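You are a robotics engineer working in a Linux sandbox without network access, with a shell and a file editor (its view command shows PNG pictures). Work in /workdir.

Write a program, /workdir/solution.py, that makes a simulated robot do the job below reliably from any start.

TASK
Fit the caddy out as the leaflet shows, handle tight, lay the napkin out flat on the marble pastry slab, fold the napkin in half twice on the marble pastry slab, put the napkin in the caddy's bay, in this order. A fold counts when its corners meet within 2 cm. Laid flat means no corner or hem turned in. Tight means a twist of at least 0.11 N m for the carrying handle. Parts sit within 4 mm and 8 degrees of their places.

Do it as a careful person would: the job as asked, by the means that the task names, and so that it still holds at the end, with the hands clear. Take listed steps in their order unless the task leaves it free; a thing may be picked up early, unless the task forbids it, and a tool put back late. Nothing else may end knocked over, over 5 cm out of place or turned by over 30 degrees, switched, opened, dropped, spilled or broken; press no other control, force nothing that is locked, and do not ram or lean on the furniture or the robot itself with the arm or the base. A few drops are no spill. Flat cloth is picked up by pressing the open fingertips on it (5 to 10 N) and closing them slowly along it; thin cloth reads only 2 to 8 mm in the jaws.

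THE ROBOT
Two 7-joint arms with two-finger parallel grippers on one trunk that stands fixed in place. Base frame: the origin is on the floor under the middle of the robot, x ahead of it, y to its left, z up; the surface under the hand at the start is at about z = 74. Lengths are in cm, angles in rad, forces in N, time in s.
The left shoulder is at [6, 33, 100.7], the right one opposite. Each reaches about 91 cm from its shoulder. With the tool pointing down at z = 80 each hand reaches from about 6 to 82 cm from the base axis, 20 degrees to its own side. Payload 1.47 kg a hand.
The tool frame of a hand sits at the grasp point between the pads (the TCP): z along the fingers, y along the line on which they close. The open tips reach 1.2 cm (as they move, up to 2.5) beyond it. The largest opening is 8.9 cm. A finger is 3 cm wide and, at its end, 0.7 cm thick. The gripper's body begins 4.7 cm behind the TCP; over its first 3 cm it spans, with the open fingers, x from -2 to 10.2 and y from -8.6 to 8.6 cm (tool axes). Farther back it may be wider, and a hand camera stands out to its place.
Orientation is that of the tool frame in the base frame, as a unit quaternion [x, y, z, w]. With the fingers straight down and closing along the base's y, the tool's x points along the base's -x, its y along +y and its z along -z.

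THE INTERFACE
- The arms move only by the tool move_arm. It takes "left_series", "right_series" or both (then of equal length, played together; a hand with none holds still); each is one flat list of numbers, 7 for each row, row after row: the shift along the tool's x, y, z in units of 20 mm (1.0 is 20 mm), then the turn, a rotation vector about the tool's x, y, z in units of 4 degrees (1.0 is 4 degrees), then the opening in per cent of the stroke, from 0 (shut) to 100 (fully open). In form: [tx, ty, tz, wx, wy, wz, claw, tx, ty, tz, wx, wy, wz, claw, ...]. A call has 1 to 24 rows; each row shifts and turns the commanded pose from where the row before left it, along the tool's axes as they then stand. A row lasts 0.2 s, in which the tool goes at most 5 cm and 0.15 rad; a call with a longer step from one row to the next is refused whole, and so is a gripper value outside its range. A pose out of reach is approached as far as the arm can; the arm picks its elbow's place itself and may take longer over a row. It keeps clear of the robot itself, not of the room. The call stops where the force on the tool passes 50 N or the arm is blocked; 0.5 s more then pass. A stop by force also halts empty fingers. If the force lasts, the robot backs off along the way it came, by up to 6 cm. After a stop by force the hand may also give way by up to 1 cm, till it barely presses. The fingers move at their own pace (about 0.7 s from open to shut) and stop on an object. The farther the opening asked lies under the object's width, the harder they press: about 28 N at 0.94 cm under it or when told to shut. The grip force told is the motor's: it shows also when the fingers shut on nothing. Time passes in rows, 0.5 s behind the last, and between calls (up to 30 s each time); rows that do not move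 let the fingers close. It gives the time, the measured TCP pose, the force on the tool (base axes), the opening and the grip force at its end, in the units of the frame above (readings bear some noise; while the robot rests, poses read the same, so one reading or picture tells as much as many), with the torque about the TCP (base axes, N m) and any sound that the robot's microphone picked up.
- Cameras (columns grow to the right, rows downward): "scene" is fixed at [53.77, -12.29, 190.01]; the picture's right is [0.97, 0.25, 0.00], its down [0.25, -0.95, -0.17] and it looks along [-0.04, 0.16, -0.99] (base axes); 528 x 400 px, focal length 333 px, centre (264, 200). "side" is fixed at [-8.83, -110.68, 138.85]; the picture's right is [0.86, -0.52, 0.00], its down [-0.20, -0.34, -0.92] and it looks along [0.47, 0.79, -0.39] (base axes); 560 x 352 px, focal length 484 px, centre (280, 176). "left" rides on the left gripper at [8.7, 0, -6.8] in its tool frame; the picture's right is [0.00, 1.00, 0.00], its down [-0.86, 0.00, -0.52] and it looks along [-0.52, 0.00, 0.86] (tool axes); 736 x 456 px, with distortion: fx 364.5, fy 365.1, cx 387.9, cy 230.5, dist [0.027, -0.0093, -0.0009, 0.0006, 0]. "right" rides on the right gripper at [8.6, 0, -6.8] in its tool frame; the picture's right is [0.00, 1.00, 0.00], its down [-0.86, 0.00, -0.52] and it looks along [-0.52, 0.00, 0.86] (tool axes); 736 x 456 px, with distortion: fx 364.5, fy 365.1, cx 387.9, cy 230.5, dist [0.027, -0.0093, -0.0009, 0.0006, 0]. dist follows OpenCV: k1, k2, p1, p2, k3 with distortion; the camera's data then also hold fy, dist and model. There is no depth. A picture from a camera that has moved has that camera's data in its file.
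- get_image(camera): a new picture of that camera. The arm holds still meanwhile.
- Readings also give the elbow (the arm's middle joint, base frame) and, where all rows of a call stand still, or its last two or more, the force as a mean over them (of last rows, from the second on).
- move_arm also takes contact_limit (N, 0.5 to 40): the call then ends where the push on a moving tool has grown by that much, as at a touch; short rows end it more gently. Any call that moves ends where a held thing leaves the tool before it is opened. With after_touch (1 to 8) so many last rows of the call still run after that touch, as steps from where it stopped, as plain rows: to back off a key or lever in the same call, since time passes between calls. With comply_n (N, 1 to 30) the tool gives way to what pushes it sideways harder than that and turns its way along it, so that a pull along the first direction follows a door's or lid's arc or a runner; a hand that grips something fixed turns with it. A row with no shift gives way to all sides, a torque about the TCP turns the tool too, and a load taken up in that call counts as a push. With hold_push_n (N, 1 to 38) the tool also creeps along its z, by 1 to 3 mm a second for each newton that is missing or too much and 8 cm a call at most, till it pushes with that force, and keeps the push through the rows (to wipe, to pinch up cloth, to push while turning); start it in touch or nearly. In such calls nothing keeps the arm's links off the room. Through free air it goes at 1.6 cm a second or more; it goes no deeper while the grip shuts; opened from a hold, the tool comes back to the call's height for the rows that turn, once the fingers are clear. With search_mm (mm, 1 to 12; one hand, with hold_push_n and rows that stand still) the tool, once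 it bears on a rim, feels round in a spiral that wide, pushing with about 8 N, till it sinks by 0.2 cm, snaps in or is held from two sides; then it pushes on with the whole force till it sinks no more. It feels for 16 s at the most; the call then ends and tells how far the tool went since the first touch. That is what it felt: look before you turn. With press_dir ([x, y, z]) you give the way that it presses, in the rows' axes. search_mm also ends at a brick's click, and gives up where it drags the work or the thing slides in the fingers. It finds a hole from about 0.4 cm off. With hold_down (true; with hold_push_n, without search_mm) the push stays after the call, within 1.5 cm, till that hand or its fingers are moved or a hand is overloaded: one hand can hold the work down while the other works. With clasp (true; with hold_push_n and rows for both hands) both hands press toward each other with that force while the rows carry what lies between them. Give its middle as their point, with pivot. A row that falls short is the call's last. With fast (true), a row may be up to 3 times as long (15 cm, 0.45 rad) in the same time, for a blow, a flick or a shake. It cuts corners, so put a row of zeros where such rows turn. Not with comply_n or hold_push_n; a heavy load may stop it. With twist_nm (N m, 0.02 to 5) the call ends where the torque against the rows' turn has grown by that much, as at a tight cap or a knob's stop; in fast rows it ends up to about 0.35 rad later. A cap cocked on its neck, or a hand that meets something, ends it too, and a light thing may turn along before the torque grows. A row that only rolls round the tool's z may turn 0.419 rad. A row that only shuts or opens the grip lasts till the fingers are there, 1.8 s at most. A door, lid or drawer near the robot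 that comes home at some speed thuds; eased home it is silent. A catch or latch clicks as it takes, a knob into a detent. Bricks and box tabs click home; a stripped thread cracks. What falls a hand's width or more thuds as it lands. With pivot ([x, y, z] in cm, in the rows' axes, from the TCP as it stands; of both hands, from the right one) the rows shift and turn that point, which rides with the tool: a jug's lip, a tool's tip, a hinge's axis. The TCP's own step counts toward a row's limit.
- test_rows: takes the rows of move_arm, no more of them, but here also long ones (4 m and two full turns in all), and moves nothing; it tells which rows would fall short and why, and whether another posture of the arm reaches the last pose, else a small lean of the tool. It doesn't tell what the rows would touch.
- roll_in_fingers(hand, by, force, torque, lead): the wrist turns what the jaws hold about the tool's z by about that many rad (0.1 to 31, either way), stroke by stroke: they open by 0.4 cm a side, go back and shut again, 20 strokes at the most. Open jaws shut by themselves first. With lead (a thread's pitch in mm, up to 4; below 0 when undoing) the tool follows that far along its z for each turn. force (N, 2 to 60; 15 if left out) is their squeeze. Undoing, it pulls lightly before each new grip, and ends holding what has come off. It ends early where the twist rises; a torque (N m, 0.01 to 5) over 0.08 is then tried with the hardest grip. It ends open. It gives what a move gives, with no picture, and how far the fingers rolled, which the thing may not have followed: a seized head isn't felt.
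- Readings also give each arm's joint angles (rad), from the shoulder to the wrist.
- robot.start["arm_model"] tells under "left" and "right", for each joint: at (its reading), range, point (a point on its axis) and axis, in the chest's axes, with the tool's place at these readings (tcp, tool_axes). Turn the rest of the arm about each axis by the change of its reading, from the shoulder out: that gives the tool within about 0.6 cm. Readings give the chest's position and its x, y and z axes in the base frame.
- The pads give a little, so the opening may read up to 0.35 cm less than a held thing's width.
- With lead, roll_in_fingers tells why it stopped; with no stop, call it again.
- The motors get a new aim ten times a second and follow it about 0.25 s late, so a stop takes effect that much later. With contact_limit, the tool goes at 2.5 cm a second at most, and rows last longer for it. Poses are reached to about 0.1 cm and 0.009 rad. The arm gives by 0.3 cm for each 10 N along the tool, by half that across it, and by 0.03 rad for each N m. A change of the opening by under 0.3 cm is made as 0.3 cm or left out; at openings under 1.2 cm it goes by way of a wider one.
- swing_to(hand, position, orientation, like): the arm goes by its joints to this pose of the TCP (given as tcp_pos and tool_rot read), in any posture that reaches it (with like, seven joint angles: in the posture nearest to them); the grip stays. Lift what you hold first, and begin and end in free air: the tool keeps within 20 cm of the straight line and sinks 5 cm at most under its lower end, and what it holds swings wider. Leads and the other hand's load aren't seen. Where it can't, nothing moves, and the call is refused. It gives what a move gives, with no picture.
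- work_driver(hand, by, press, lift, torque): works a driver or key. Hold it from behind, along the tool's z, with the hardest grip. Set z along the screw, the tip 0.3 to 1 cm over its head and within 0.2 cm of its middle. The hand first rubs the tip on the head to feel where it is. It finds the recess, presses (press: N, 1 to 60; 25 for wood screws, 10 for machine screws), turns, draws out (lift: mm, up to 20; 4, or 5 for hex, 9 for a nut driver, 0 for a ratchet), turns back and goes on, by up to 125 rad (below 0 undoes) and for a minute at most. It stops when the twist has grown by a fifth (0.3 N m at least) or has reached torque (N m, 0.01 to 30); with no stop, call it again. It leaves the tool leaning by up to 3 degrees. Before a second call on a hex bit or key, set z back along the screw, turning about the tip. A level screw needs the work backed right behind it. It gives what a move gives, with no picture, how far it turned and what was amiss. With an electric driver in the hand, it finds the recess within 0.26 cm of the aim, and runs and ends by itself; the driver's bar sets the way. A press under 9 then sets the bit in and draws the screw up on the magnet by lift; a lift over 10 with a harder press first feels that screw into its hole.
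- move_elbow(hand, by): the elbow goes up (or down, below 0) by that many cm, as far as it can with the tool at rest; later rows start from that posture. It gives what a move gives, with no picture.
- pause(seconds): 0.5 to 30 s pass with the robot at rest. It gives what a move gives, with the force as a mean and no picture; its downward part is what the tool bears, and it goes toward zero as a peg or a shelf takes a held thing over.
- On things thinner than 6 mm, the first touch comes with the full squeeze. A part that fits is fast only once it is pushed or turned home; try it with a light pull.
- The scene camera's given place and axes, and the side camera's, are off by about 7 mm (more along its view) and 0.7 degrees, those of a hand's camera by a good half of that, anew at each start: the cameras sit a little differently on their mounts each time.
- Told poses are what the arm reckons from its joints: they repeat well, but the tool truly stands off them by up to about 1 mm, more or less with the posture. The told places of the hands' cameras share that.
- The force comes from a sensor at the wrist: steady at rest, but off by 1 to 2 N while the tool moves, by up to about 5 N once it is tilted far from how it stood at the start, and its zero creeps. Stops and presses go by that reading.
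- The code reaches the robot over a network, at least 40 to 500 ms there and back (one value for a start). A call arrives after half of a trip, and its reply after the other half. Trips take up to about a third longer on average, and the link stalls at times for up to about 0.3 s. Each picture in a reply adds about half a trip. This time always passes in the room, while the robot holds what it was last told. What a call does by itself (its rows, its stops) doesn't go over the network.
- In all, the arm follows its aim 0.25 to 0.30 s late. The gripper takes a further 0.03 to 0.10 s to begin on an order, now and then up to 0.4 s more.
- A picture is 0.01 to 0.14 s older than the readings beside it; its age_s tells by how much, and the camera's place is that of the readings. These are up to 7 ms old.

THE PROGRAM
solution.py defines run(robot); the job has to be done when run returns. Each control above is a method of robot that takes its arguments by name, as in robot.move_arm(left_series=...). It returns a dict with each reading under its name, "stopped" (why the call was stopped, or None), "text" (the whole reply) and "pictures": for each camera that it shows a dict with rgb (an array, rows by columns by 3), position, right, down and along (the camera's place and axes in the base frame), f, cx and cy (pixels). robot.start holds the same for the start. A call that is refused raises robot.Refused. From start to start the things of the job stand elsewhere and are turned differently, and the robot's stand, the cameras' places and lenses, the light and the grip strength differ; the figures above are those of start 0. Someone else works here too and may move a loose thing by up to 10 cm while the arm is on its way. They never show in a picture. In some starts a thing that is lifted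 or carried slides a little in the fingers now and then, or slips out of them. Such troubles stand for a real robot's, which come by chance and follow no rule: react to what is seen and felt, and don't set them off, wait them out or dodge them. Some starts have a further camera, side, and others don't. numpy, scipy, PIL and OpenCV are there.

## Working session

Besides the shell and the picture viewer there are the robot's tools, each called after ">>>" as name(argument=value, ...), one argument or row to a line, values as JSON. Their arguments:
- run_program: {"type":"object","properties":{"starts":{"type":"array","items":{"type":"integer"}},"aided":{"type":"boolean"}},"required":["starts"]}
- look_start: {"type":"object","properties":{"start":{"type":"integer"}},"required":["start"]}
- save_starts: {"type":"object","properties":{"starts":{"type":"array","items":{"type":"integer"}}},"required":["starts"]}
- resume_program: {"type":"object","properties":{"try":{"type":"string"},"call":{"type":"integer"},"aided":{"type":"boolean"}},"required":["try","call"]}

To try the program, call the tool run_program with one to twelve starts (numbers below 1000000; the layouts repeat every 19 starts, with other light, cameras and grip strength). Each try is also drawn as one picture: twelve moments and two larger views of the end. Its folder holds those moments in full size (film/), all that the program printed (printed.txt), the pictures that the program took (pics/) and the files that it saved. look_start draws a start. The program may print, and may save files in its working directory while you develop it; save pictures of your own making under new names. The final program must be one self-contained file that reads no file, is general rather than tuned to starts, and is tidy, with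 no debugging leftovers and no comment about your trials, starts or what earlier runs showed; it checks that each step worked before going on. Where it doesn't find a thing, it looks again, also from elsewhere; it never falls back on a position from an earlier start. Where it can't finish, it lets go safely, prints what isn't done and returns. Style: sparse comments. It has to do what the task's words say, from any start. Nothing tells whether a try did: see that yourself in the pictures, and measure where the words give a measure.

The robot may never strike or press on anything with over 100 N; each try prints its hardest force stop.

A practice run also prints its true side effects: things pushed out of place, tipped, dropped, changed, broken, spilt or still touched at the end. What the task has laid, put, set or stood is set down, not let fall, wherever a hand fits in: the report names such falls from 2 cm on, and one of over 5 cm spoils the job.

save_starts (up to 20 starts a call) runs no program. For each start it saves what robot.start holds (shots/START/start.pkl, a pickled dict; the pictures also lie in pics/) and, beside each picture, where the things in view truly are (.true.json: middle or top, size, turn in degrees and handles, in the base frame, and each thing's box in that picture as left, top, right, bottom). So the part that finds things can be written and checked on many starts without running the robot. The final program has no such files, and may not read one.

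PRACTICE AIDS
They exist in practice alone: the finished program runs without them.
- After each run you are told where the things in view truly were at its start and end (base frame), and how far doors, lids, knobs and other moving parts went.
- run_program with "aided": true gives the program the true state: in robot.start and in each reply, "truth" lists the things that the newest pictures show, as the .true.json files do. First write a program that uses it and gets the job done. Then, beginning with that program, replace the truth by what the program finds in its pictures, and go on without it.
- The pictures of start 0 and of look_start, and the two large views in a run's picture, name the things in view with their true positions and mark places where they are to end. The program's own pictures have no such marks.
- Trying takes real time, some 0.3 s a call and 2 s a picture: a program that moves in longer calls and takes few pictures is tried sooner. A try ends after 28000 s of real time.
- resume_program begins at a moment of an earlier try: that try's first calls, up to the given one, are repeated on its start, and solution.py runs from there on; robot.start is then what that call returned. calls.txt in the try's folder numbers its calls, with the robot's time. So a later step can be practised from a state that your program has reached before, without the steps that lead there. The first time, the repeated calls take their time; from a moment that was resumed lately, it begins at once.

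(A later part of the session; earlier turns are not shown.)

```bash
cd /workdir && for s in 22 72; do echo == $s; awk '/grasp/{p=1} p' runs/060_start$s/log.txt | cut -c1-250 | head -42;  tail -22 runs/060_start$s/log.txt | cut -c1-250 | grep -v "^  File\|^    " ; done
```

```text
== 22
[60/93]  grasp 6.12 [57.32, 33.7, 85.11] [[0.0, -0.0, 0.0], -0.35] 4.4
[67/102] close 13 handle [-0.02, 0.07, 0.01] [-0.0, 0.0, 1.0] 0.77 0.77 ERR [[0.0, 0.07, 0.04], 0]
[72/108]  shut 2.52 [-0.31, -0.07, 0.17] [0.03, 0.12, 0.0]
[72/108]  setting 6.02 [46.54, -3.53, 85.31] [[0.0, 0.0, -0.0], -1.14]
[77/118] held 14 handle [0.06, -0.06, -0.0] [-0.02, -0.0, -0.0] 0.47 0.5 ERR [[-0.11, -0.17, 0.23], 1] 2.52
[77/118]  caddy [-0.08, -0.04] 0.11 0.84
[80/124]  lowered [0.07, 0.02, 1.05] [-0.1, -0.4, 0.2]
[83/128]  pressed [0.15, -0.04, 1.04] [-1.22, 0.47, 5.3]
[87/136]  caught [-0.73, 0.32]
[90/141]  lowered [0.22, 0.05, 1.05] [-0.3, -0.3, 0.4]
[92/146]  pressed [0.24, 0.03, 1.05] [-0.87, 0.86, 4.95]
[97/155]  caught [-0.68, 0.48]
[100/161]  lowered [0.14, 0.11, 1.04] [-0.4, -0.1, 0.5]
[102/166]  pressed [0.19, 0.06, 1.03] [-0.97, 0.49, 4.93]
[106/174]  caught [-0.44, 0.33]
[110/179]  lowered [-0.19, 0.15, 1.06] [-0.3, -0.3, 0.3]
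[112/184]  pressed [-0.12, 0.09, 1.04] [-1.51, 0.67, 5.2]
[116/192]  caught [0.21, 0.34]
[119/197]  lowered [-0.13, 0.01, 1.04] [-0.3, -0.1, 0.1]
[122/202]  pressed [-0.08, -0.05, 1.02] [-1.09, 0.61, 5.08]
[126/209]  caught [0.2, 0.36]
[129/215]  lowered [-0.06, -0.17, 1.03] [-0.6, 0.0, 0.3]
[131/220]  pressed [-0.01, -0.22, 1.01] [-1.18, 0.43, 5.1]
[136/228]  caught [-0.79, 0.43]
[139/234]  lowered [0.1, -0.17, 1.04] [0.0, -0.1, 0.2]
[141/238]  pressed [0.13, -0.22, 1.02] [-0.86, 0.41, 4.76]
[146/246]  caught [-0.97, 0.47]
[149/251]  lowered [0.07, 0.02, 1.02] [-0.3, -0.2, 0.2]
[151/255]  pressed [0.12, -0.04, 1.0] [-1.0, 0.52, 4.83]
[155/263]  caught [-0.74, 0.33]
[160/273] held 15 handle [-0.26, 0.12, -0.0] [0.01, -0.01, 0.0] 0.41 0.44 ERR [[-0.22, -0.12, 0.29], 3] 2.48
[160/273]  caddy [-0.03, -0.03] 0.01 0.85
[164/279]  lowered [0.02, 0.02, 1.04] [-0.4, -0.1, 0.0]
[166/283]  pressed [0.04, -0.04, 1.03] [-1.16, 0.51, 4.92]
[170/292]  caught [-0.7, 0.41]
[174/297]  lowered [0.18, -0.01, 1.02] [-0.4, 0.0, 0.2]
[176/301]  pressed [0.21, -0.06, 1.01] [-1.29, 0.62, 5.01]
[180/309]  caught [0.29, 0.34]
[183/314]  lowered [0.16, 0.13, 1.04] [-0.3, 0.2, 0.5]
[186/320]  pressed [0.19, 0.08, 1.03] [-0.9, 0.46, 5.1]
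[190/329]  caught [-0.67, 0.4]
[193/334]  lowered [-0.07, 0.07, 1.02] [-0.3, -0.2, 0.2]
[272/483]  lowered [-0.18, 0.34, 1.0] [-0.1, -0.4, 0.4]
[274/487]  pressed [-0.12, 0.27, 0.95] [-0.94, 0.23, 5.12]
[278/495]  caught [-0.61, 0.53]
[281/500]  lowered [-0.28, 0.1, 0.98] [-0.5, -0.3, 0.4]
[284/505]  pressed [-0.24, 0.07, 0.97] [-1.38, -0.06, 5.07]
[288/513]  caught [0.3, 0.41]
[291/518]  lowered [-0.44, -0.2, 1.0] [-0.4, -0.5, 0.4]
[293/523]  pressed [-0.38, -0.29, 0.96] [-1.34, 0.21, 4.95]
[298/530]  caught [-0.52, 0.38]
[301/535]  lowered [-0.21, -0.31, 0.96] [-0.4, -0.1, 0.3]
[303/538]  pressed [-0.15, -0.35, 0.95] [-1.07, 0.45, 5.12]
[308/544]  caught [0.15, 0.39]
[311/550]  lowered [0.08, -0.49, 1.21] [-0.4, -0.3, 0.0]
[313/554]  pressed [0.14, -0.54, 1.2] [-1.22, -0.06, 5.12]
[318/563]  caught [-0.83, 0.51]
[321/570]  lowered [0.33, -0.15, 1.19] [-0.3, -0.2, 0.3]
[323/575]  pressed [0.42, -0.24, 1.16] [-1.27, 0.47, 5.21]
[328/582]  caught [-0.38, 0.52]
   HALTED ('the handle does not go in',)
[345/608] caddy [0.84, 0.96] [[44.51, 7.45], 186.92] {'centre': [44.6, 7.5, 75.9], 'yaw': -173.0, 'tilt': 0, 'foot_top_z': [75.0, 76.8]}
[357/627] studied 20 handle [56.15, 39.18, 75.72] [0.89, -0.46, -0.05] 0.58 0.64 ERR [[-0.05, -0.04, -0.05], 93]
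[357/627]  grasp -14.19 [64.22, 33.65, 76.25] [[1.02, 0.61, -0.0], -0.07] 4.4
== 72
[56/98]  grasp 3.13 [63.89, 38.62, 85.1] [[0.0, -0.0, 0.0], -0.17] 4.4
[62/108] close 13 handle [0.03, 0.03, 0.01] [-0.0, 0.0, 1.0] 0.82 0.82 ERR [[0.12, -0.04, 0.02], 0]
[67/115]  shut 2.53 [0.21, -0.06, 0.42] [0.05, -0.06, -0.06]
[67/115]  setting 5.95 [42.38, 8.07, 85.23] [[0.0, 0.0, -0.0], -0.83]
[71/125] held 14 handle [0.3, -0.03, 0.0] [-0.02, 0.01, -0.0] 0.57 0.55 ERR [[0.17, -0.23, 0.83], 1] 2.49
[71/125]  caddy [-0.03, 0.17] 0.17 0.9
[74/131]  lowered [0.01, 0.01, 1.57] [0.4, 0.0, 1.1]
[76/136]  pressed [0.02, 0.01, 1.57] [-0.05, 0.08, 5.14]
[80/144]  caught [-0.22, -0.05]
[83/149]  lowered [0.17, 0.02, 1.58] [0.0, 0.0, 0.8]
[85/152]  pressed [0.21, -0.01, 1.57] [-0.64, 0.28, 5.01]
[89/159]  caught [-0.36, 0.13]
[92/164]  lowered [0.01, 0.14, 1.59] [0.1, -0.4, 0.7]
[94/169]  pressed [0.08, 0.13, 1.58] [-1.11, 0.73, 5.01]
[98/177]  caught [-0.09, -0.03]
[101/182]  lowered [-0.12, 0.18, 1.58] [0.1, -0.2, 0.6]
[103/187]  pressed [-0.04, 0.12, 1.58] [-0.86, 0.28, 5.06]
[107/194]  caught [0.01, -0.02]
[110/200]  lowered [-0.19, -0.01, 1.57] [0.3, 0.1, 0.5]
[112/206]  pressed [-0.16, -0.03, 1.56] [-0.71, 0.82, 5.08]
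[116/214]  caught [-0.13, -0.11]
[119/219]  lowered [-0.08, -0.19, 1.58] [0.2, 0.0, 0.3]
[121/223]  pressed [-0.05, -0.22, 1.57] [-0.97, 0.65, 5.4]
[125/231]  caught [-0.2, -0.25]
[128/237]  lowered [0.14, -0.17, 1.59] [0.1, 0.0, 0.1]
[130/242]  pressed [0.18, -0.2, 1.58] [-0.97, 0.74, 5.51]
[134/249]  caught [-0.39, -0.02]
[136/255]  lowered [-0.01, -0.02, 1.59] [0.3, -0.2, -0.1]
[138/260]  pressed [0.05, -0.06, 1.58] [-0.87, 0.72, 5.44]
[143/268]  caught [-0.22, -0.21]
[146/276] held 15 handle [-0.21, 0.06, -0.0] [-0.0, 0.01, -0.0] 0.7 0.64 ERR [[0.12, -0.09, 0.84], 2] 2.49
[146/276]  caddy [0.01, -0.03] 0.01 0.9
[149/281]  lowered [0.09, -0.05, 1.57] [0.4, 0.0, 0.8]
[151/286]  pressed [0.1, -0.08, 1.56] [-0.3, 0.36, 5.18]
[155/294]  caught [-0.31, -0.21]
[158/300]  lowered [0.19, 0.05, 1.55] [0.2, 0.3, 0.3]
[160/305]  pressed [0.26, 0.02, 1.54] [-0.76, 0.56, 5.36]
[164/314]  caught [-0.39, -0.32]
[167/321]  lowered [0.1, 0.07, 1.57] [0.0, -0.2, 0.7]
[169/326]  pressed [0.16, 0.03, 1.56] [-0.87, 0.31, 5.26]
[173/334]  caught [-0.2, -0.13]
[176/340]  lowered [-0.11, 0.1, 1.57] [0.6, 0.1, -0.3]
[250/485]  pressed [-0.12, 0.33, 1.53] [-0.08, 0.33, 5.2]
[254/493]  caught [-0.58, -0.43]
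[256/498]  lowered [-0.43, 0.08, 1.52] [0.5, 0.4, 0.5]
[259/503]  pressed [-0.38, 0.04, 1.51] [-0.49, 0.81, 5.12]
[263/511]  caught [-0.49, -0.36]
[266/516]  lowered [-0.39, -0.18, 1.52] [0.3, 0.2, 0.1]
[268/520]  pressed [-0.35, -0.2, 1.51] [-0.5, 0.63, 5.08]
[272/528]  caught [-0.55, -0.43]
[274/533]  lowered [-0.18, -0.48, 1.53] [0.1, 0.6, 0.5]
[276/537]  pressed [-0.13, -0.5, 1.51] [-0.43, 0.7, 5.09]
[280/545]  caught [-0.51, -0.42]
[283/550]  lowered [0.12, -0.37, 1.53] [0.7, 0.3, 0.8]
[285/554]  pressed [0.18, -0.4, 1.51] [-0.23, 0.77, 4.87]
[290/561]  caught [-0.59, -0.33]
[292/566]  lowered [0.32, -0.25, 1.53] [0.2, 0.4, 0.4]
[294/570]  pressed [0.39, -0.27, 1.5] [-0.51, 0.7, 5.34]
[298/577]  caught [-0.43, -0.6]
[299/578]   ! stopped in row 1 (left hand): the held thing left the tool; the commanded pose is now the measured one
   HALTED ('stopped in row 1 (left hand): the held thing left the tool; the commanded pose is now the measured one',)
[308/590] caddy [0.89, 0.97] [[53.63, 9.42], 93.66] {'centre': [53.6, 9.4, 75.9], 'yaw': 94.0, 'tilt': 0, 'foot_top_z': [75.0, 76.8]}
[319/607] studied 20 handle [42.83, 7.79, 76.92] [0.68, -0.73, -0.0] 0.59 0.54 ERR [[-0.07, -0.09, -0.4], 94]
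[319/607]  grasp -11.9 [48.82, 0.17, 78.27] [[0.92, 0.34, -0.0], -0.57] 4.4
```

```bash
cd /workdir && cat src/parts_see.py
```

```text
# ---------------------------------------------------------------- seeing the caddy and its parts

CADDY, CADDY_TOP = (26.0, 28.4), 2.8
BAY, BAY_CENTRE, BAY_DEPTH = (24.4, 21.0), (0, -2.85), 1.2
HOLE_ROW = 11.3
HOLES = {"handle": (-0.56, 0.38), "salt shaker": (-10.08, 1.76), "pepper shaker": (-5.32, 1.76),
         "toothpick holder": (3.85, 1.48), "mustard pot": (9.35, 2.29)}


def caddy_edges(eye, holes):
    """The rims of these holes and the caddy's outline, as seen from a place in its own frame."""
    corners = at(Rect((0, 0), 0, CADDY).corners(), 0)
    sides = [(a, b) for a, b in zip(corners, np.roll(corners, -1, 0))]
    points, ways = lines(*[(a - drop, b - drop) for a, b in sides
                           for drop in [1.8 * UP * (across(b - a) @ (eye - a)[:2] < 0)]], pitch=1.5)
    for x, radius in (HOLES[name] for name in holes):
        angles = np.linspace(0, 2 * np.pi, int(12 + 12 * radius), False)
        out = at(np.stack([np.cos(angles), np.sin(angles)], 1), 0)
        points, ways = np.concatenate([points, (x, HOLE_ROW, 0) + radius * out]), np.concatenate([ways, np.cross(UP, out)])
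    return points, ways


def fit_caddy(views, guesses, table, holes, leeway=1.0):
    fits = [fit_outline(views, guess, table + CADDY_TOP, lambda eye: caddy_edges(eye, holes),
                        (leeway, 0.04 * leeway, 0.04), (12, 7, 4, 2.5)) for guess in guesses]
    return max(fits, key=lambda fit: fit[2])[::2]


def find_caddy(views, table, holes, known=None):
    """The caddy's outline; its holes tell which way round it stands."""
    grid = Grid((52, 10), (42, 62), 0.5, table + CADDY_TOP - 0.4)
    votes = sum(view.sample((2 * view.paints["walnut"] - 1) * view.clear, grid.points) for view in views)
    rect, score = fit_rectangle(grid, votes / np.maximum(sum(view.sample(view.clear, grid.points) for view in views), 1),
                                CADDY, 1.5)
    angles = rect.angle + np.pi / 2 * np.arange(4)
    if known:
        angles = angles[abs(wrap(angles - known.angle)) < 0.9]
    caddy, share = fit_caddy(views, [Rect(rect.centre, angle, CADDY) for angle in angles], table, holes)
    find_caddy.info = score, share
    return caddy if score > 0.4 and share > 0.5 else None


def paint_map(views, paint, points, blur):
    """How much these points show a paint, and whether two pictures have them in sight."""
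    seen = sum(view.sample(view.clear, points) for view in views)
    marks = sum(view.sample(cv2.blur(view.paints[paint] * view.clear, (blur, blur)), points) for view in views)
    return marks / np.maximum(seen, 2), seen > 1.5


def peaks(marks, apart, count):
    tops = np.where(marks == ndimage.maximum_filter(marks, int(apart)), marks, -1)
    return np.unravel_index(np.argsort(-tops.ravel())[:count], marks.shape)


def sideways(axis, toward):
    """Two directions square to an axis, the first as near to `toward` as can be."""
    second = unit(np.cross(axis, toward + (1e-4, 2e-4, 0)))
    return np.cross(second, axis), second


class Place:
    """Where a part is: the middle of its foot and the direction of its axis."""

    def __init__(self, foot, axis=UP, edges=0.0, colours=0.0):
        self.foot, self.axis = np.array(foot, float), unit(axis)
        self.edges, self.score = edges, 0.75 * edges + 0.25 * colours - max(0.25 - colours, 0)
        self.shown = edges > 0.4 and edges + colours / 2 > 0.55
        self.tilt = math.acos(min(self.axis[2], 1.0))

    def along(self, height):
        return self.foot + height * self.axis


class Shape:
    """A turned part: its profile as (height, radius, paint up to the next point), and the rims that show.

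    key is the (height, paint) that marks it standing, bar the (from, to, paint) that marks it lying.
    """

    def __init__(self, profile, rims, key, bar, crisp=99.0):
        self.profile = np.array([point[:2] for point in profile], float)
        self.height, self.radius = self.profile.max(0)
        self.rims, self.key, self.bar, self.crisp = rims, key, bar, crisp
        self.spots = {}
        for (z0, r0, paint), (z1, r1, _) in zip(profile, profile[1:]):
            if paint:
                inner, outer = self.spots.setdefault(paint, ([], []))
                length, upright = math.hypot(z1 - z0, r1 - r0), z1 - z0 > abs(r1 - r0)
                angles = np.linspace(-1.2, 1.2, 5) if upright else np.linspace(-np.pi, np.pi, 8, endpoint=False)
                for t in (0.15, 0.5, 0.85) if length > 1 else (0.5,):
                    z, r = z0 + t * (z1 - z0), r0 + t * (r1 - r0)
                    inner += [(z, r, a, (r0 - r1) * r, (z1 - z0) * r) for a in angles]
                    rim = max(r0, r1) if upright else self.radius_at(z0 - 0.05)
                    outer += [(z, rim + 0.5, a) for a in ((-1.57, 1.57) if upright else (-1.57, -2.4, 3.14, 2.4, 1.57))]

    def radius_at(self, z):
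        return np.interp(z, *self.profile.T, left=0, right=0)

    def hulls(self, place, grow=0.15):
        ring = np.array([ray(angle) for angle in np.arange(0, 6.3, 0.4)]) @ np.array(sideways(place.axis, UP))
        return [np.concatenate([place.along(z) + (r + grow) * ring for z, r in pair])
                for pair in zip(self.profile, self.profile[1:])]

    def likeness(self, views, feet, axes):
        """How well the pictures' colours fit the part in each of these places, up to 1."""
        sums = {paint: np.zeros((4, len(feet))) for paint in self.spots}
        for view in views:
            sight = unit(view.origin - feet - axes * self.height / 2)
            frame = np.stack([axes, *sideways(axes, sight)], 1)
            facing = (frame[:, :2] * sight[:, None]).sum(-1)
            for paint, groups in self.spots.items():
                for row, spots in zip((0, 2), groups):
                    z, r, angle, *normal = np.array(spots).T
                    pixels = view.project(feet[:, None] + np.stack([z, r * np.cos(angle), r * np.sin(angle)], 1) @ frame)
                    weight = pixel_values(view.clear, pixels)
                    if normal:
                        weight = weight * np.maximum(facing @ [normal[0], normal[1] * np.cos(angle)], 0) ** 2
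                    sums[paint][row] += (weight * pixel_values(view.paints[paint], pixels)).sum(1)
                    sums[paint][row + 1] += weight.sum(1)
        marks = [(inside + 0.1) / (seen + 0.4) - 0.7 * (paint != "cream") * (outside + 1.5) / (around + 2)
                 for paint, (inside, seen, outside, around) in sums.items()]
        return (np.mean(marks, 0) + np.min(marks, 0)) / 2

    def refine(self, views, place, spread, reaches=(12, 8, 5, 3), sunk=-1.0):
        """The place fitted to the part's edges; spread is the leeway (level, upward, tilt), sunk the hidden length."""
        middle, tilts = place.along(self.height / 2), np.array(sideways(place.axis, UP))

        def moved(shift):
            axis = unit(place.axis + shift[3:] @ tilts)
            return middle + shift[:3] - axis * self.height / 2, axis

        def curves(view, shift):
            foot, axis = moved(shift)
            frame = np.array([axis, *sideways(axis, view.origin - foot)])
            eye = frame @ (view.origin - foot)
            rings = {(z, r) for z, r in self.profile if z <= self.crisp} | set(self.rims)
            spots = [(z, r, a, 0, (z, r) in self.rims) for z, r in sorted(rings)
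                     for a in np.linspace(-np.pi, np.pi, int(16 * r), False)]
            for (z0, r0), (z1, r1) in zip(self.profile, self.profile[1:]):
                if r0 == r1 and eye[1] > 0.3 * abs(eye[0]):
                    spots += [(z, r0, side * math.acos(min(r0 / eye[1], 1)), 1, 0)
                              for z in np.arange(z0 + 0.25, z1 - 0.2, 0.5) for side in (-1, 1)]
            z, r, angle, straight, inner = np.array(spots).T
            local = np.stack([z, r * np.cos(angle), r * np.sin(angle)], 1)
            rays = local[:, None] + unit(eye - local)[:, None] * np.outer((1, -1), np.geomspace(0.1, 11, 30)).reshape(-1, 1)
            free = np.hypot(rays[..., 1], rays[..., 2]) > self.radius_at(rays[..., 0]) - 0.015
            shown = free[:, :30].all(1) & (free[:, 30:].all(1) | (inner > 0)) & (z > sunk)
            ways = np.stack([straight, (straight - 1) * np.sin(angle), (1 - straight) * np.cos(angle)], 1)

            def points(shift):
                foot, axis = moved(shift)
                return foot + local[shown] @ np.array([axis, *sideways(axis, frame[1])])

            return points, ways[shown] @ frame

        level, upward, tilt = spread
        shift, share = fit_edges(views, curves, (level, level, upward, tilt * max(place.axis[2], 0.4), tilt), reaches)
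        foot, axis = moved(shift)
        return Place(foot, axis, share, self.likeness(views, foot[None], axis[None])[0])

    def settle(self, views, place, spread, ways, sunk=-1.0):
        """The best of the fits that begin at a place and a step to each side of it."""
        steps = lattice(*[(0, -1, 1)] * len(ways))
        fits = [self.refine(views, Place(place.foot + step @ ways, place.axis), spread, (8, 5, 3), sunk) for step in steps]
        return max(fits, key=lambda fit: fit.edges - 0.05 * norm(fit.foot - place.foot))

    def nearby(self, views, place):
        for span in (0.6, 0.1):
            steps = at(lattice(*[np.linspace(-span, span, 13)] * 2), 0)
            feet = place.foot + steps
            marks = self.likeness(views, feet, np.tile(place.axis, (len(feet), 1)))
            place = Place(feet[np.argmax(marks - 0.01 * np.linalg.norm(steps, axis=1))], place.axis)
        return place

    def standing(self, views, grid, allowed, floor, tilt):
        """Likely places of the part on a floor, upright or at a tilt."""
        height, paint = self.key
        z = floor + height * math.cos(tilt) + 0.3 * self.radius * math.sin(tilt)
        mark, seen = paint_map(views, paint, at(grid.xy, z), 9)
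        mark = (mark - 0.8 * cv2.blur(mark, (int(7 / grid.step),) * 2)) * allowed * seen
        cells = peaks(mark, 2.5 / grid.step, 12 if tilt else 40)
        points = at(grid.xy[cells][:, None] + lattice(*[(-0.5, 0, 0.5)] * 2), z).reshape(-1, 3)
        angles = np.linspace(0, 2 * np.pi, 1 + int(20 * math.sin(tilt)), False)
        axes = np.tile([at(math.sin(tilt) * ray(angle), math.cos(tilt)) for angle in angles], (len(points), 1))
        feet = np.repeat(points, len(angles), 0) - height * axes
        marks = self.likeness(views, feet, axes) + 0.4 * np.repeat(mark[cells], 9 * len(angles))
        for _ in range(2 if tilt else 3):
            best = np.argmax(marks)
            marks[np.linalg.norm(feet - feet[best], axis=1) < 2.5] = -1
            yield self.refine(views, self.nearby(views, Place(feet[best], axes[best])),
                              (1.0, 0.5, 0.2 if tilt else 0.002), (7, 5, 3.5, 2.5))

    def lying(self, views, grid, allowed, floor):
        """Likely places of the part on its side."""
        start, end, paint = self.bar
        middle, z = (start + end) / 2, floor + self.radius
        mark, seen = paint_map(views, paint, at(grid.xy, z), 1)
        window, angles, marks = Grid((0, 0), 5, grid.step, 0), np.arange(0, np.pi, 0.1), []
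        for angle in angles:
            depth = Rect((0, 0), angle, (end - start, 2 * self.radius_at(middle))).margin(window.xy)
            inner, outer = depth > 0, abs(depth + 0.6) < 0.45
            marks.append(cv2.filter2D(mark, -1, inner / inner.sum() - outer / outer.sum()) * allowed * seen)
        cells = peaks(np.max(marks, 0), 3 / grid.step, 2)
        for xy, angle in zip(grid.xy[cells], angles[np.argmax(marks, 0)[cells]]):
            for axis, shift in itertools.product((at(ray(angle), 0), at(-ray(angle), 0)), (-0.5, 0, 0.5)):
                yield self.refine(views, Place(at(xy, z) + (shift - middle) * axis, axis), (1.0, 0.5, 0.2), (10, 7, 5, 3.5, 2.5))

    def search(self, views, grid, allowed, floors, upright):
        """The part's likeliest place within a map."""
        found = []
        for floor in floors:
            found += self.standing(views, grid, allowed, floor, 0)
            if not upright:
                found += self.lying(views, grid, allowed, floor)
            if not upright and self.height < 2.5 * self.radius:
                found += self.standing(views, grid, allowed, floor, 0.5)
        return max(found, key=lambda place: place.score - 0.04 * (place.tilt > 0.02))


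def shaker(paint, bar):
    return Shape([(0.06, 1.685, paint), (5.2, 1.685, None), (5.33, 1.49, "silver"), (6.24, 1.49, "silver"), (6.6, 0, None)],
                 [(5.33, 1.49), (6.24, 1.49)], (6.2, "silver"), bar)


SHAPES = {
    "handle": Shape([(0, 0.3, None), (0.8, 0.3, None), (0.801, 0.78, None), (1.08, 0.78, None), (1.3, 0.5, None),
                     (7.7, 0.5, None), (7.701, 0.9, None), (8.15, 1.285, "walnut"), (10.13, 1.285, "walnut"), (10.6, 0.9, "walnut"),
                     (10.601, 0, None)], [], (9.4, "walnut"), (0.2, 7.7, "silver")),
    "salt shaker": shaker("cream", (0, 6.2, "silver")),
    "pepper shaker": shaker("black", (0, 5.2, "black")),
    "toothpick holder": Shape([(0.05, 1.37, "green"), (4.53, 1.37, None), (4.531, 1.0, None), (6.0, 0.95, "dark"),
                               (6.2, 0, None)], [(4.53, 1.14)], (5.2, "dark"), (0, 4.5, "green"), 4.53),
    "mustard pot": Shape([(0.03, 2.19, "yellow"), (4.18, 2.19, "yellow"), (4.19, 1.87, "dark"), (4.2, 0, None)],
                         [(4.19, 1.87)], (3.8, "dark"), (0, 4.2, "yellow"), 4.18),
    "lid": Shape([(0, 1.8, None), (0.62, 1.8, None), (0.621, 2.2, None), (0.8, 2.2, "yellow"), (1.15, 0.7, None),
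                  (2.45, 0.7, None), (2.69, 0.52, None), (2.7, 0, None)], [(2.45, 0.7)], (1.0, "yellow"), (0, 1.2, "yellow"))}
```

```bash
cd /workdir && grep -l search_mm runs/*_start*/solution.py 2>/dev/null | head -3; echo == 060/57; awk '/close .* pepper/{p=1} p' runs/060_start57/log.txt | cut -c1-230 | head -24; echo == 060/73;  awk '/close .* pepper/{p=1} p' runs/060_start73/log.txt | cut -c1-230 | grep -v lowered | head -42; echo == 059/22;  awk '/close .* pepper/{p=1} p' runs/059_start22/log.txt | cut -c1-230 | grep -v lowered | head -90
```

```text
runs/008_start0/solution.py
runs/008_start1/solution.py
runs/008_start10/solution.py
== 060/57
[213/372] close 19 pepper shaker [-0.1, 0.2, -0.02] [0.0, -0.0, 1.0] 0.81 0.8 ERR [[-0.02, -0.02, -0.01], 0]
[219/379]  shut 3.4 [0.43, -0.68, -0.2] [-0.01, -0.02, -0.03]
[219/379]  setting 0.84 [56.22, 6.66, 80.12] [[0.01, -0.0, 0.0], -0.43]
[224/392] held 20 pepper shaker [0.02, 0.02, -0.0] [0.0, 0.0, 0.0] 0.68 -0.06 ERR [[0.01, -0.0, -0.01], 0] 3.4
[224/392]  SLID [-0.01, 0.02, 0.05] 0.74 -0.0 ERR [[-0.02, 0.01, -0.06], 0]
[224/392]  caddy [0.03, -0.05] 0.0 0.89
[228/398]  lowered [0.04, -0.06, 0.98] [0.7, -0.1, -0.3]
[230/403]  pressed [0.05, -0.05, 0.97] [-1.84, 1.52, 4.92]
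[235/412]  caught [-3.14, -0.11]
[242/426]  caddy [-0.22, -0.14] 0.02 0.65
[242/426] seated 21 pepper shaker [0.4, 0.37, -0.08] 0.02 0.52 0.35 ERR [[2.53, -1.55, 0.32], 90] GOAL [[2.18, -1.89, 0.4], 90]
   HALTED ('the pepper shaker does not sit in its place',)
[252/443] caddy [0.83, 0.88] [[49.71, 17.09], 186.52] {'centre': [49.7, 17.3, 75.9], 'yaw': -173.0, 'tilt': 0, 'foot_top_z': [75.0, 76.8]}
[264/465] studied 26 pepper shaker [57.01, 6.93, 78.41] [-0.9, 0.44, -0.0] 0.77 0.73 ERR [[-0.06, -0.13, -0.1], 90]
[264/465]  grasp -0.42 [53.01, 10.0, 79.61] [[-0.86, -0.62, 0.0], -0.12] 4.4
== 060/73
[203/344] close 21 pepper shaker [0.02, 0.03, -0.0] [0.0, -0.0, 1.0] 0.86 0.84 ERR [[-0.02, -0.01, 0.03], 0]
[209/353]  shut 3.36 [-0.06, 0.19, 0.51] [-0.05, -0.04, 0.11]
[209/353]  setting 1.14 [50.74, 16.82, 80.53] [[-0.2, 0.01, 0.0], 1.57]
[214/369] held 22 pepper shaker [-0.15, -0.07, -0.02] [-0.0, 0.0, -0.0] 0.62 0.55 ERR [[-0.14, -0.18, 0.05], 0] 3.36
[214/369]  caddy [-0.07, -0.12] 0.14 0.6
[214/369]  caddy [0.44, -0.02] -0.17 0.69
[220/380]  pressed [0.06, 0.03, 1.21] [-1.1, -0.26, 4.23]
[225/389]  pressed [0.2, -0.01, 1.25] [-1.77, 0.72, 4.48]
[230/400]  pressed [0.08, 0.17, 1.24] [-1.89, 0.43, 4.8]
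[234/409]  pressed [-0.04, 0.14, 1.25] [-1.33, -0.04, 4.49]
[239/418]  pressed [-0.23, 0.05, 1.24] [-1.63, 0.63, 4.43]
[244/427]  pressed [-0.08, -0.17, 1.23] [-1.57, 0.33, 4.5]
[249/439]  pressed [0.08, -0.2, 1.22] [-2.09, 0.29, 4.88]
[254/449]  pressed [-0.02, -0.02, 1.24] [-1.94, 0.46, 4.6]
[257/459] held 23 pepper shaker [-0.03, 0.01, 0.01] [-0.0, 0.0, -0.0] 0.77 0.64 ERR [[-0.16, -0.27, 0.09], 0] 3.36
[257/459]  caddy [0.01, -0.01] 0.04 0.76
[263/470]  pressed [-0.01, 0.01, 1.24] [-1.83, 0.44, 4.79]
[268/480]  pressed [0.21, -0.01, 1.22] [-1.53, 0.45, 4.5]
[272/491]  pressed [0.11, 0.16, 1.24] [-1.71, 0.34, 4.46]
[277/500]  pressed [-0.08, 0.15, 1.23] [-1.21, 0.33, 4.42]
[282/509]  pressed [-0.18, 0.0, 1.23] [-0.69, 0.4, 4.62]
[286/518]  pressed [-0.13, -0.18, 1.26] [-1.8, 0.56, 4.7]
[291/526]  pressed [0.13, -0.2, 1.24] [-1.31, 0.34, 4.67]
[296/535]  pressed [0.01, 0.02, 1.24] [-1.32, -0.07, 4.08]
[301/544]  pressed [0.32, 0.02, 1.25] [-1.78, 0.28, 4.46]
[306/553]  pressed [0.39, 0.24, 1.25] [-1.75, 0.61, 4.78]
[310/563]  pressed [0.09, 0.39, 1.24] [-1.49, 0.26, 4.85]
[315/577]  pressed [-0.17, 0.39, 1.24] [-1.61, 0.0, 4.52]
[320/587]  pressed [-0.39, 0.13, 1.22] [-2.18, 0.47, 4.91]
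[328/602]  caddy [0.02, -0.19] 0.38 0.72
[328/602] seated 24 pepper shaker [0.05, 0.13, 0.07] 0.02 0.87 0.76 ERR [[-0.1, -0.16, 0.1], 0] GOAL [[-0.15, -0.34, 0.03], 0]
[328/602]  grasp 1.74 [34.1, 26.59, 79.5] [[0.0, -0.0, 0.0], 0.7] 4.6
[332/609] close 25 toothpick holder [-0.06, -0.02, -0.0] [0.0, -0.0, 1.0] 0.69 0.69 ERR [[-0.16, -0.03, 0.03], 0]
[337/615]  shut 2.75 [-0.2, -0.33, 0.34] [-0.03, -0.01, 0.05]
[337/615]  setting 0.87 [52.21, 7.04, 80.15] [[0.0, 0.01, -0.0], -1.01]
[343/627] held 26 toothpick holder [0.07, 0.04, -0.0] [-0.0, 0.0, -0.0] 0.47 0.38 ERR [[-0.05, 0.01, 0.01], 0] 2.75
[343/627]  caddy [-0.02, 0.38] -0.26 0.72
[352/642]  caddy [-0.04, 0.08] -0.13 0.96
[352/642] seated 27 toothpick holder [0.14, -0.17, 0.04] 0.0 0.83 0.69 ERR [[0.05, -0.1, 0.07], 0] GOAL [[-0.09, 0.06, 0.03], 0]
[352/643]  grasp 2.49 [32.05, 35.7, 79.17] [[0.0, -0.0, 0.0], -0.35] 6.2
[356/649] close 28 mustard pot [0.03, 0.03, 0.01] [0.0, -0.0, 1.0] 0.8 0.75 ERR [[-0.02, 0.03, 0.04], 0]
[361/657]  shut 4.41 [0.02, -0.27, 0.45] [-0.05, 0.05, 0.05]
== 059/22
[190/270] close 19 pepper shaker [0.05, -0.17, -0.0] [0.0, -0.0, 1.0] 0.82 0.78 ERR [[0.04, -0.04, 0.06], 0]
[196/277]  shut 3.36 [-0.25, -0.07, 0.16] [0.01, 0.04, -0.0]
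[196/277]  setting 0.96 [51.06, -3.4, 80.2] [[-0.0, 0.0, 0.0], -0.39]
[201/291] held 20 pepper shaker [0.23, -0.05, -0.01] [-0.0, 0.0, -0.0] 0.58 0.2 ERR [[0.34, -0.06, 0.66], 0] 3.36
[201/291]  caddy [0.12, 0.23] -0.02 0.8
[206/301]  pressed [0.08, -0.03, 0.61] [0.75, -2.35, 0.56]
[212/316]  pressed [0.18, 0.02, 0.64] [-2.05, 1.15, 4.62]
[218/329]  pressed [0.1, 0.04, 0.63] [-1.44, -2.31, 4.51]
[223/339]  pressed [-0.02, 0.3, 0.62] [0.09, -1.57, 3.09]
[229/351]  pressed [-0.1, 0.14, 0.65] [0.84, 2.84, 4.81]
[233/361]  pressed [-0.3, -0.01, 0.64] [-0.75, 5.5, 1.79]
[238/370]  pressed [-0.08, -0.31, 0.79] [-2.47, 4.24, 1.45]
[244/380]  pressed [0.18, -0.18, 1.83] [-2.04, 1.12, 4.7]
[248/389] held 21 pepper shaker [-0.03, 0.0, -0.01] [-0.0, 0.0, 0.0] 0.58 0.18 ERR [[0.34, -0.11, 0.67], 1] 3.36
[248/389]  caddy [-0.28, -0.03] -0.75 0.78
[254/400]  pressed [0.08, -0.05, 0.8] [1.87, -0.33, 0.46]
[259/410]  pressed [0.16, -0.03, 0.64] [-1.32, -0.99, 2.77]
[265/422]  pressed [0.12, 0.08, 0.65] [-2.05, -1.84, 4.59]
[270/432]  pressed [-0.03, 0.25, 0.65] [0.28, -1.73, 2.28]
[275/444]  pressed [-0.17, 0.13, 0.65] [1.26, 2.48, 4.31]
[280/455]  pressed [-0.2, -0.04, 0.64] [-1.62, 5.63, 3.08]
[285/465]  pressed [-0.02, -0.31, 0.85] [-3.89, 4.27, 2.48]
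[290/477]  pressed [-0.01, -0.15, 0.65] [-4.21, -0.17, 2.69]
[296/491]  pressed [0.32, -0.04, 0.65] [-6.18, 0.98, 4.48]
[301/507]  pressed [0.53, 0.18, 0.65] [-2.04, -2.47, 3.44]
[306/522]  pressed [0.25, 0.55, 0.63] [1.41, -2.74, 1.88]
[312/537]  pressed [-0.21, 0.4, 0.64] [1.59, 2.15, 4.54]
[317/551]  pressed [-0.53, 0.19, 0.64] [-0.44, 3.99, 3.39]
[322/566]  pressed [-0.39, -0.04, 0.63] [-3.02, 5.82, 4.62]
[327/580]  pressed [-0.35, -0.54, 0.64] [-2.87, 0.92, 0.91]
[332/594]  pressed [-0.05, -0.52, 0.69] [-5.32, 0.45, 1.39]
[338/611]  pressed [0.4, -0.3, 0.65] [-5.57, 0.65, 4.2]
   HALTED ('the pepper shaker does not go in',)
[357/651] caddy [0.77, 0.96] [[44.55, 7.19], 185.28] {'centre': [44.5, 7.2, 75.9], 'yaw': -175.0, 'tilt': 0, 'foot_top_z': [75.0, 76.8]}
[369/677] studied 26 pepper shaker [37.32, 35.09, 74.89] [0.0, -0.0, 1.0] 0.84 0.83 ERR [[-0.08, 0.09, -0.11], 0]
[369/677]  grasp 2.66 [37.32, 35.09, 79.6] [[0.0, -0.0, 0.0], -0.17] 5.2
[376/688] close 27 pepper shaker [0.04, 0.01, -0.01] [0.0, -0.0, 1.0] 0.75 0.71 ERR [[-0.04, 0.1, 0.04], 0]
[382/697]  shut 3.4 [-0.27, -0.15, 0.34] [0.03, 0.03, 0.02]
[382/697]  setting 0.88 [50.93, -3.55, 80.22] [[-0.01, -0.0, 0.0], -0.44]
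[387/712] held 28 pepper shaker [0.0, -0.06, -0.0] [0.0, 0.0, -0.0] 0.68 0.16 ERR [[0.06, 0.04, 0.02], 0] 3.4
[387/712]  caddy [-0.03, 0.05] 0.18 0.83
[396/734]  caddy [0.03, -0.04] 0.0 0.63
[396/734] seated 29 pepper shaker [0.01, 0.02, 0.06] 0.01 0.83 0.69 ERR [[0.14, 0.01, 0.12], 0] GOAL [[0.11, 0.01, 0.06], 0]
[396/734]  grasp 2.36 [43.48, 26.89, 79.53] [[0.0, -0.0, 0.0], 0.0] 4.6
[401/743] close 30 toothpick holder [-0.0, -0.03, 0.0] [0.0, -0.0, 1.0] 0.88 0.82 ERR [[0.08, 0.06, 0.06], 0]
[407/752]  shut 2.79 [-0.25, 0.08, 0.39] [-0.01, 0.03, -0.05]
[407/752]  setting 0.78 [41.8, -4.39, 80.08] [[0.0, -0.0, 0.0], -2.61]
[415/771] held 31 toothpick holder [0.12, -0.14, 0.0] [-0.0, -0.0, -0.0] 0.61 0.52 ERR [[-0.0, -0.13, 0.02], 0] 2.79
[415/771]  caddy [0.0, -0.21] -0.32 0.63
[424/790]  caddy [0.05, -0.01] 0.03 0.67
[424/790] seated 32 toothpick holder [-0.09, -0.01, -0.05] 0.01 0.88 0.72 ERR [[-0.06, -0.2, 0.0], 0] GOAL [[0.04, -0.18, 0.06], 0]
[424/790]  grasp 2.49 [46.68, 35.66, 79.2] [[0.0, -0.0, 0.0], -1.75] 6.2
[430/798] close 33 mustard pot [-0.08, -0.26, -0.02] [0.0, -0.0, 1.0] 0.75 0.69 ERR [[0.01, -0.1, 0.04], 0]
[435/807]  shut 4.28 [-0.29, 0.07, 0.15] [-0.08, 0.03, -0.01]
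[435/807]  setting 0.66 [36.24, -4.99, 79.79] [[0.0, -0.0, 0.0], -2.66]
[440/820] held 34 mustard pot [0.0, -0.03, 0.03] [-0.0, -0.0, -0.0] 0.73 0.64 ERR [[-0.07, -0.22, 0.03], 0] 4.28
[440/820]  caddy [0.17, -0.17] -1.14 0.66
[449/839]  caddy [0.17, 0.08] 0.01 0.47
[449/840]  caddy [0.34, 0.27] 1.22 0.92
[449/840] seated 35 mustard pot [-0.54, -0.12, -0.04] 0.01 0.8 0.69 ERR [[-0.1, -0.27, 0.01], 0] GOAL [[0.46, -0.17, 0.06], 0]
   HALTED ('the mustard pot does not sit in its place',)
[462/859] caddy [0.67, 0.82] [[44.6, 7.14], 185.39] {'centre': [44.5, 7.2, 75.9], 'yaw': -175.0, 'tilt': 0, 'foot_top_z': [75.0, 76.8]}
[474/877] studied 40 mustard pot [36.36, -4.89, 75.65] [0.0, 0.0, 1.0] 0.74 0.67 ERR [[0.06, -0.09, 0.05], 0]
[474/877]  grasp 1.68 [51.49, 27.46, 78.81] [[0.0, -0.0, 0.0], -0.17] 3.2
[479/883] close 41 lid [-0.09, 0.03, -0.01] [0.0, 0.0, 1.0] 0.87 0.83 ERR [[-0.01, 0.09, 0.1], 0]
[484/889]  shut 1.41 [-0.47, -0.02, 0.61] [0.06, 0.02, 0.0]
[484/889]  setting 0.6 [36.41, -5.01, 82.99] [[-0.0, -0.01, 0.0], -0.96]
[488/899] held 42 lid [0.45, -0.02, 0.01] [0.0, -0.0, 0.0] 0.69 0.69 ERR [[0.21, -0.31, 0.42], 2] 1.41
[488/899]  SLID [0.45, -0.02, 0.01] 0.69 0.69 ERR [[0.21, -0.31, 0.42], 2]
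[488/899]  pot [0.04, -0.02, 0.0] 0.73 ERR [[0.09, -0.21, 0.06], 0]
[494/912]  pressed [0.06, -0.1, 0.39] [-0.8, 0.63, 5.02]
[500/922]  pressed [0.13, -0.03, 0.39] [-1.63, -0.24, 5.38]
[504/931]  pressed [0.18, 0.13, 0.89] [-0.33, 0.17, 4.98]
[509/940]  pressed [-0.06, 0.19, 0.86] [-0.12, 0.23, 5.01]
[514/949]  pressed [-0.2, 0.06, 0.83] [-0.19, 0.04, 4.67]
[519/959]  pressed [-0.0, -0.21, 0.66] [1.25, 0.25, 4.65]
[524/968]  pressed [0.0, -0.16, 0.38] [-0.88, 0.25, 3.68]
[529/978]  pressed [0.03, -0.06, 0.32] [-0.52, 0.59, 5.42]
[533/985] seated 43 lid [-0.22, 0.22, 0.01] 0.02 0.79 0.82 ERR [[0.02, -0.04, 0.09], 0] GOAL [[0.22, -0.27, 0.08], 0]
[538/990]  caddy [-0.01, -0.5] 0.21 0.85
[538/990] seated 44 handle [-0.17, 0.2, -0.35] 0.01 1.0 0.95 ERR [[0.14, -0.39, -0.29], 0] GOAL [[0.32, -0.64, 0.06], 0]
[538/990] seated 44 salt shaker [-0.05, 0.46, -0.1] 0.0 0.78 0.67 ERR [[0.15, -0.13, -0.05], 0] GOAL [[0.19, -0.61, 0.06], 0]
[538/990] seated 44 pepper shaker [-0.05, 0.39, -0.18] 0.01 0.69 0.21 ERR [[0.2, -0.26, -0.13], 0] GOAL [[0.26, -0.67, 0.06], 0]
[538/990] seated 44 toothpick holder [-0.15, 0.49, -0.13] 0.0 0.73 0.68 ERR [[0.08, -0.17, -0.08], 0] GOAL [[0.23, -0.67, 0.06], 0]
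[538/990] seated 44 mustard pot [-0.21, 0.23, 0.0] 0.0 0.22 0.23 ERR [[0.05, -0.48, 0.06], 0] GOAL [[0.26, -0.7, 0.06], 0]
[538/990] seated 44 lid [-0.16, 0.47, -0.24] 0.01 0.63 0.68 ERR [[0.11, -0.34, -0.16], 0] GOAL [[0.26, -0.8, 0.08], 0]
[538/990] seated 44 handle [-0.06, 0.02, -0.1] 0.0 1.0 0.95 ERR [[0.11, -0.13, -0.04], 0] GOAL [[0.17, -0.17, 0.06], 0]
[538/991] seated 44 salt shaker [0.09, 0.05, -0.06] 0.0 0.78 0.67 ERR [[0.13, -0.08, -0.0], 0] GOAL [[0.04, -0.14, 0.06], 0]
[538/991] seated 44 pepper shaker [-0.0, 0.19, 0.07] 0.0 0.7 0.26 ERR [[0.11, -0.02, 0.13], 0] GOAL [[0.11, -0.21, 0.06], 0]
[538/991] seated 44 toothpick holder [0.03, 0.02, -0.14] 0.0 0.73 0.68 ERR [[0.11, -0.17, -0.08], 0] GOAL [[0.08, -0.2, 0.06], 0]
```

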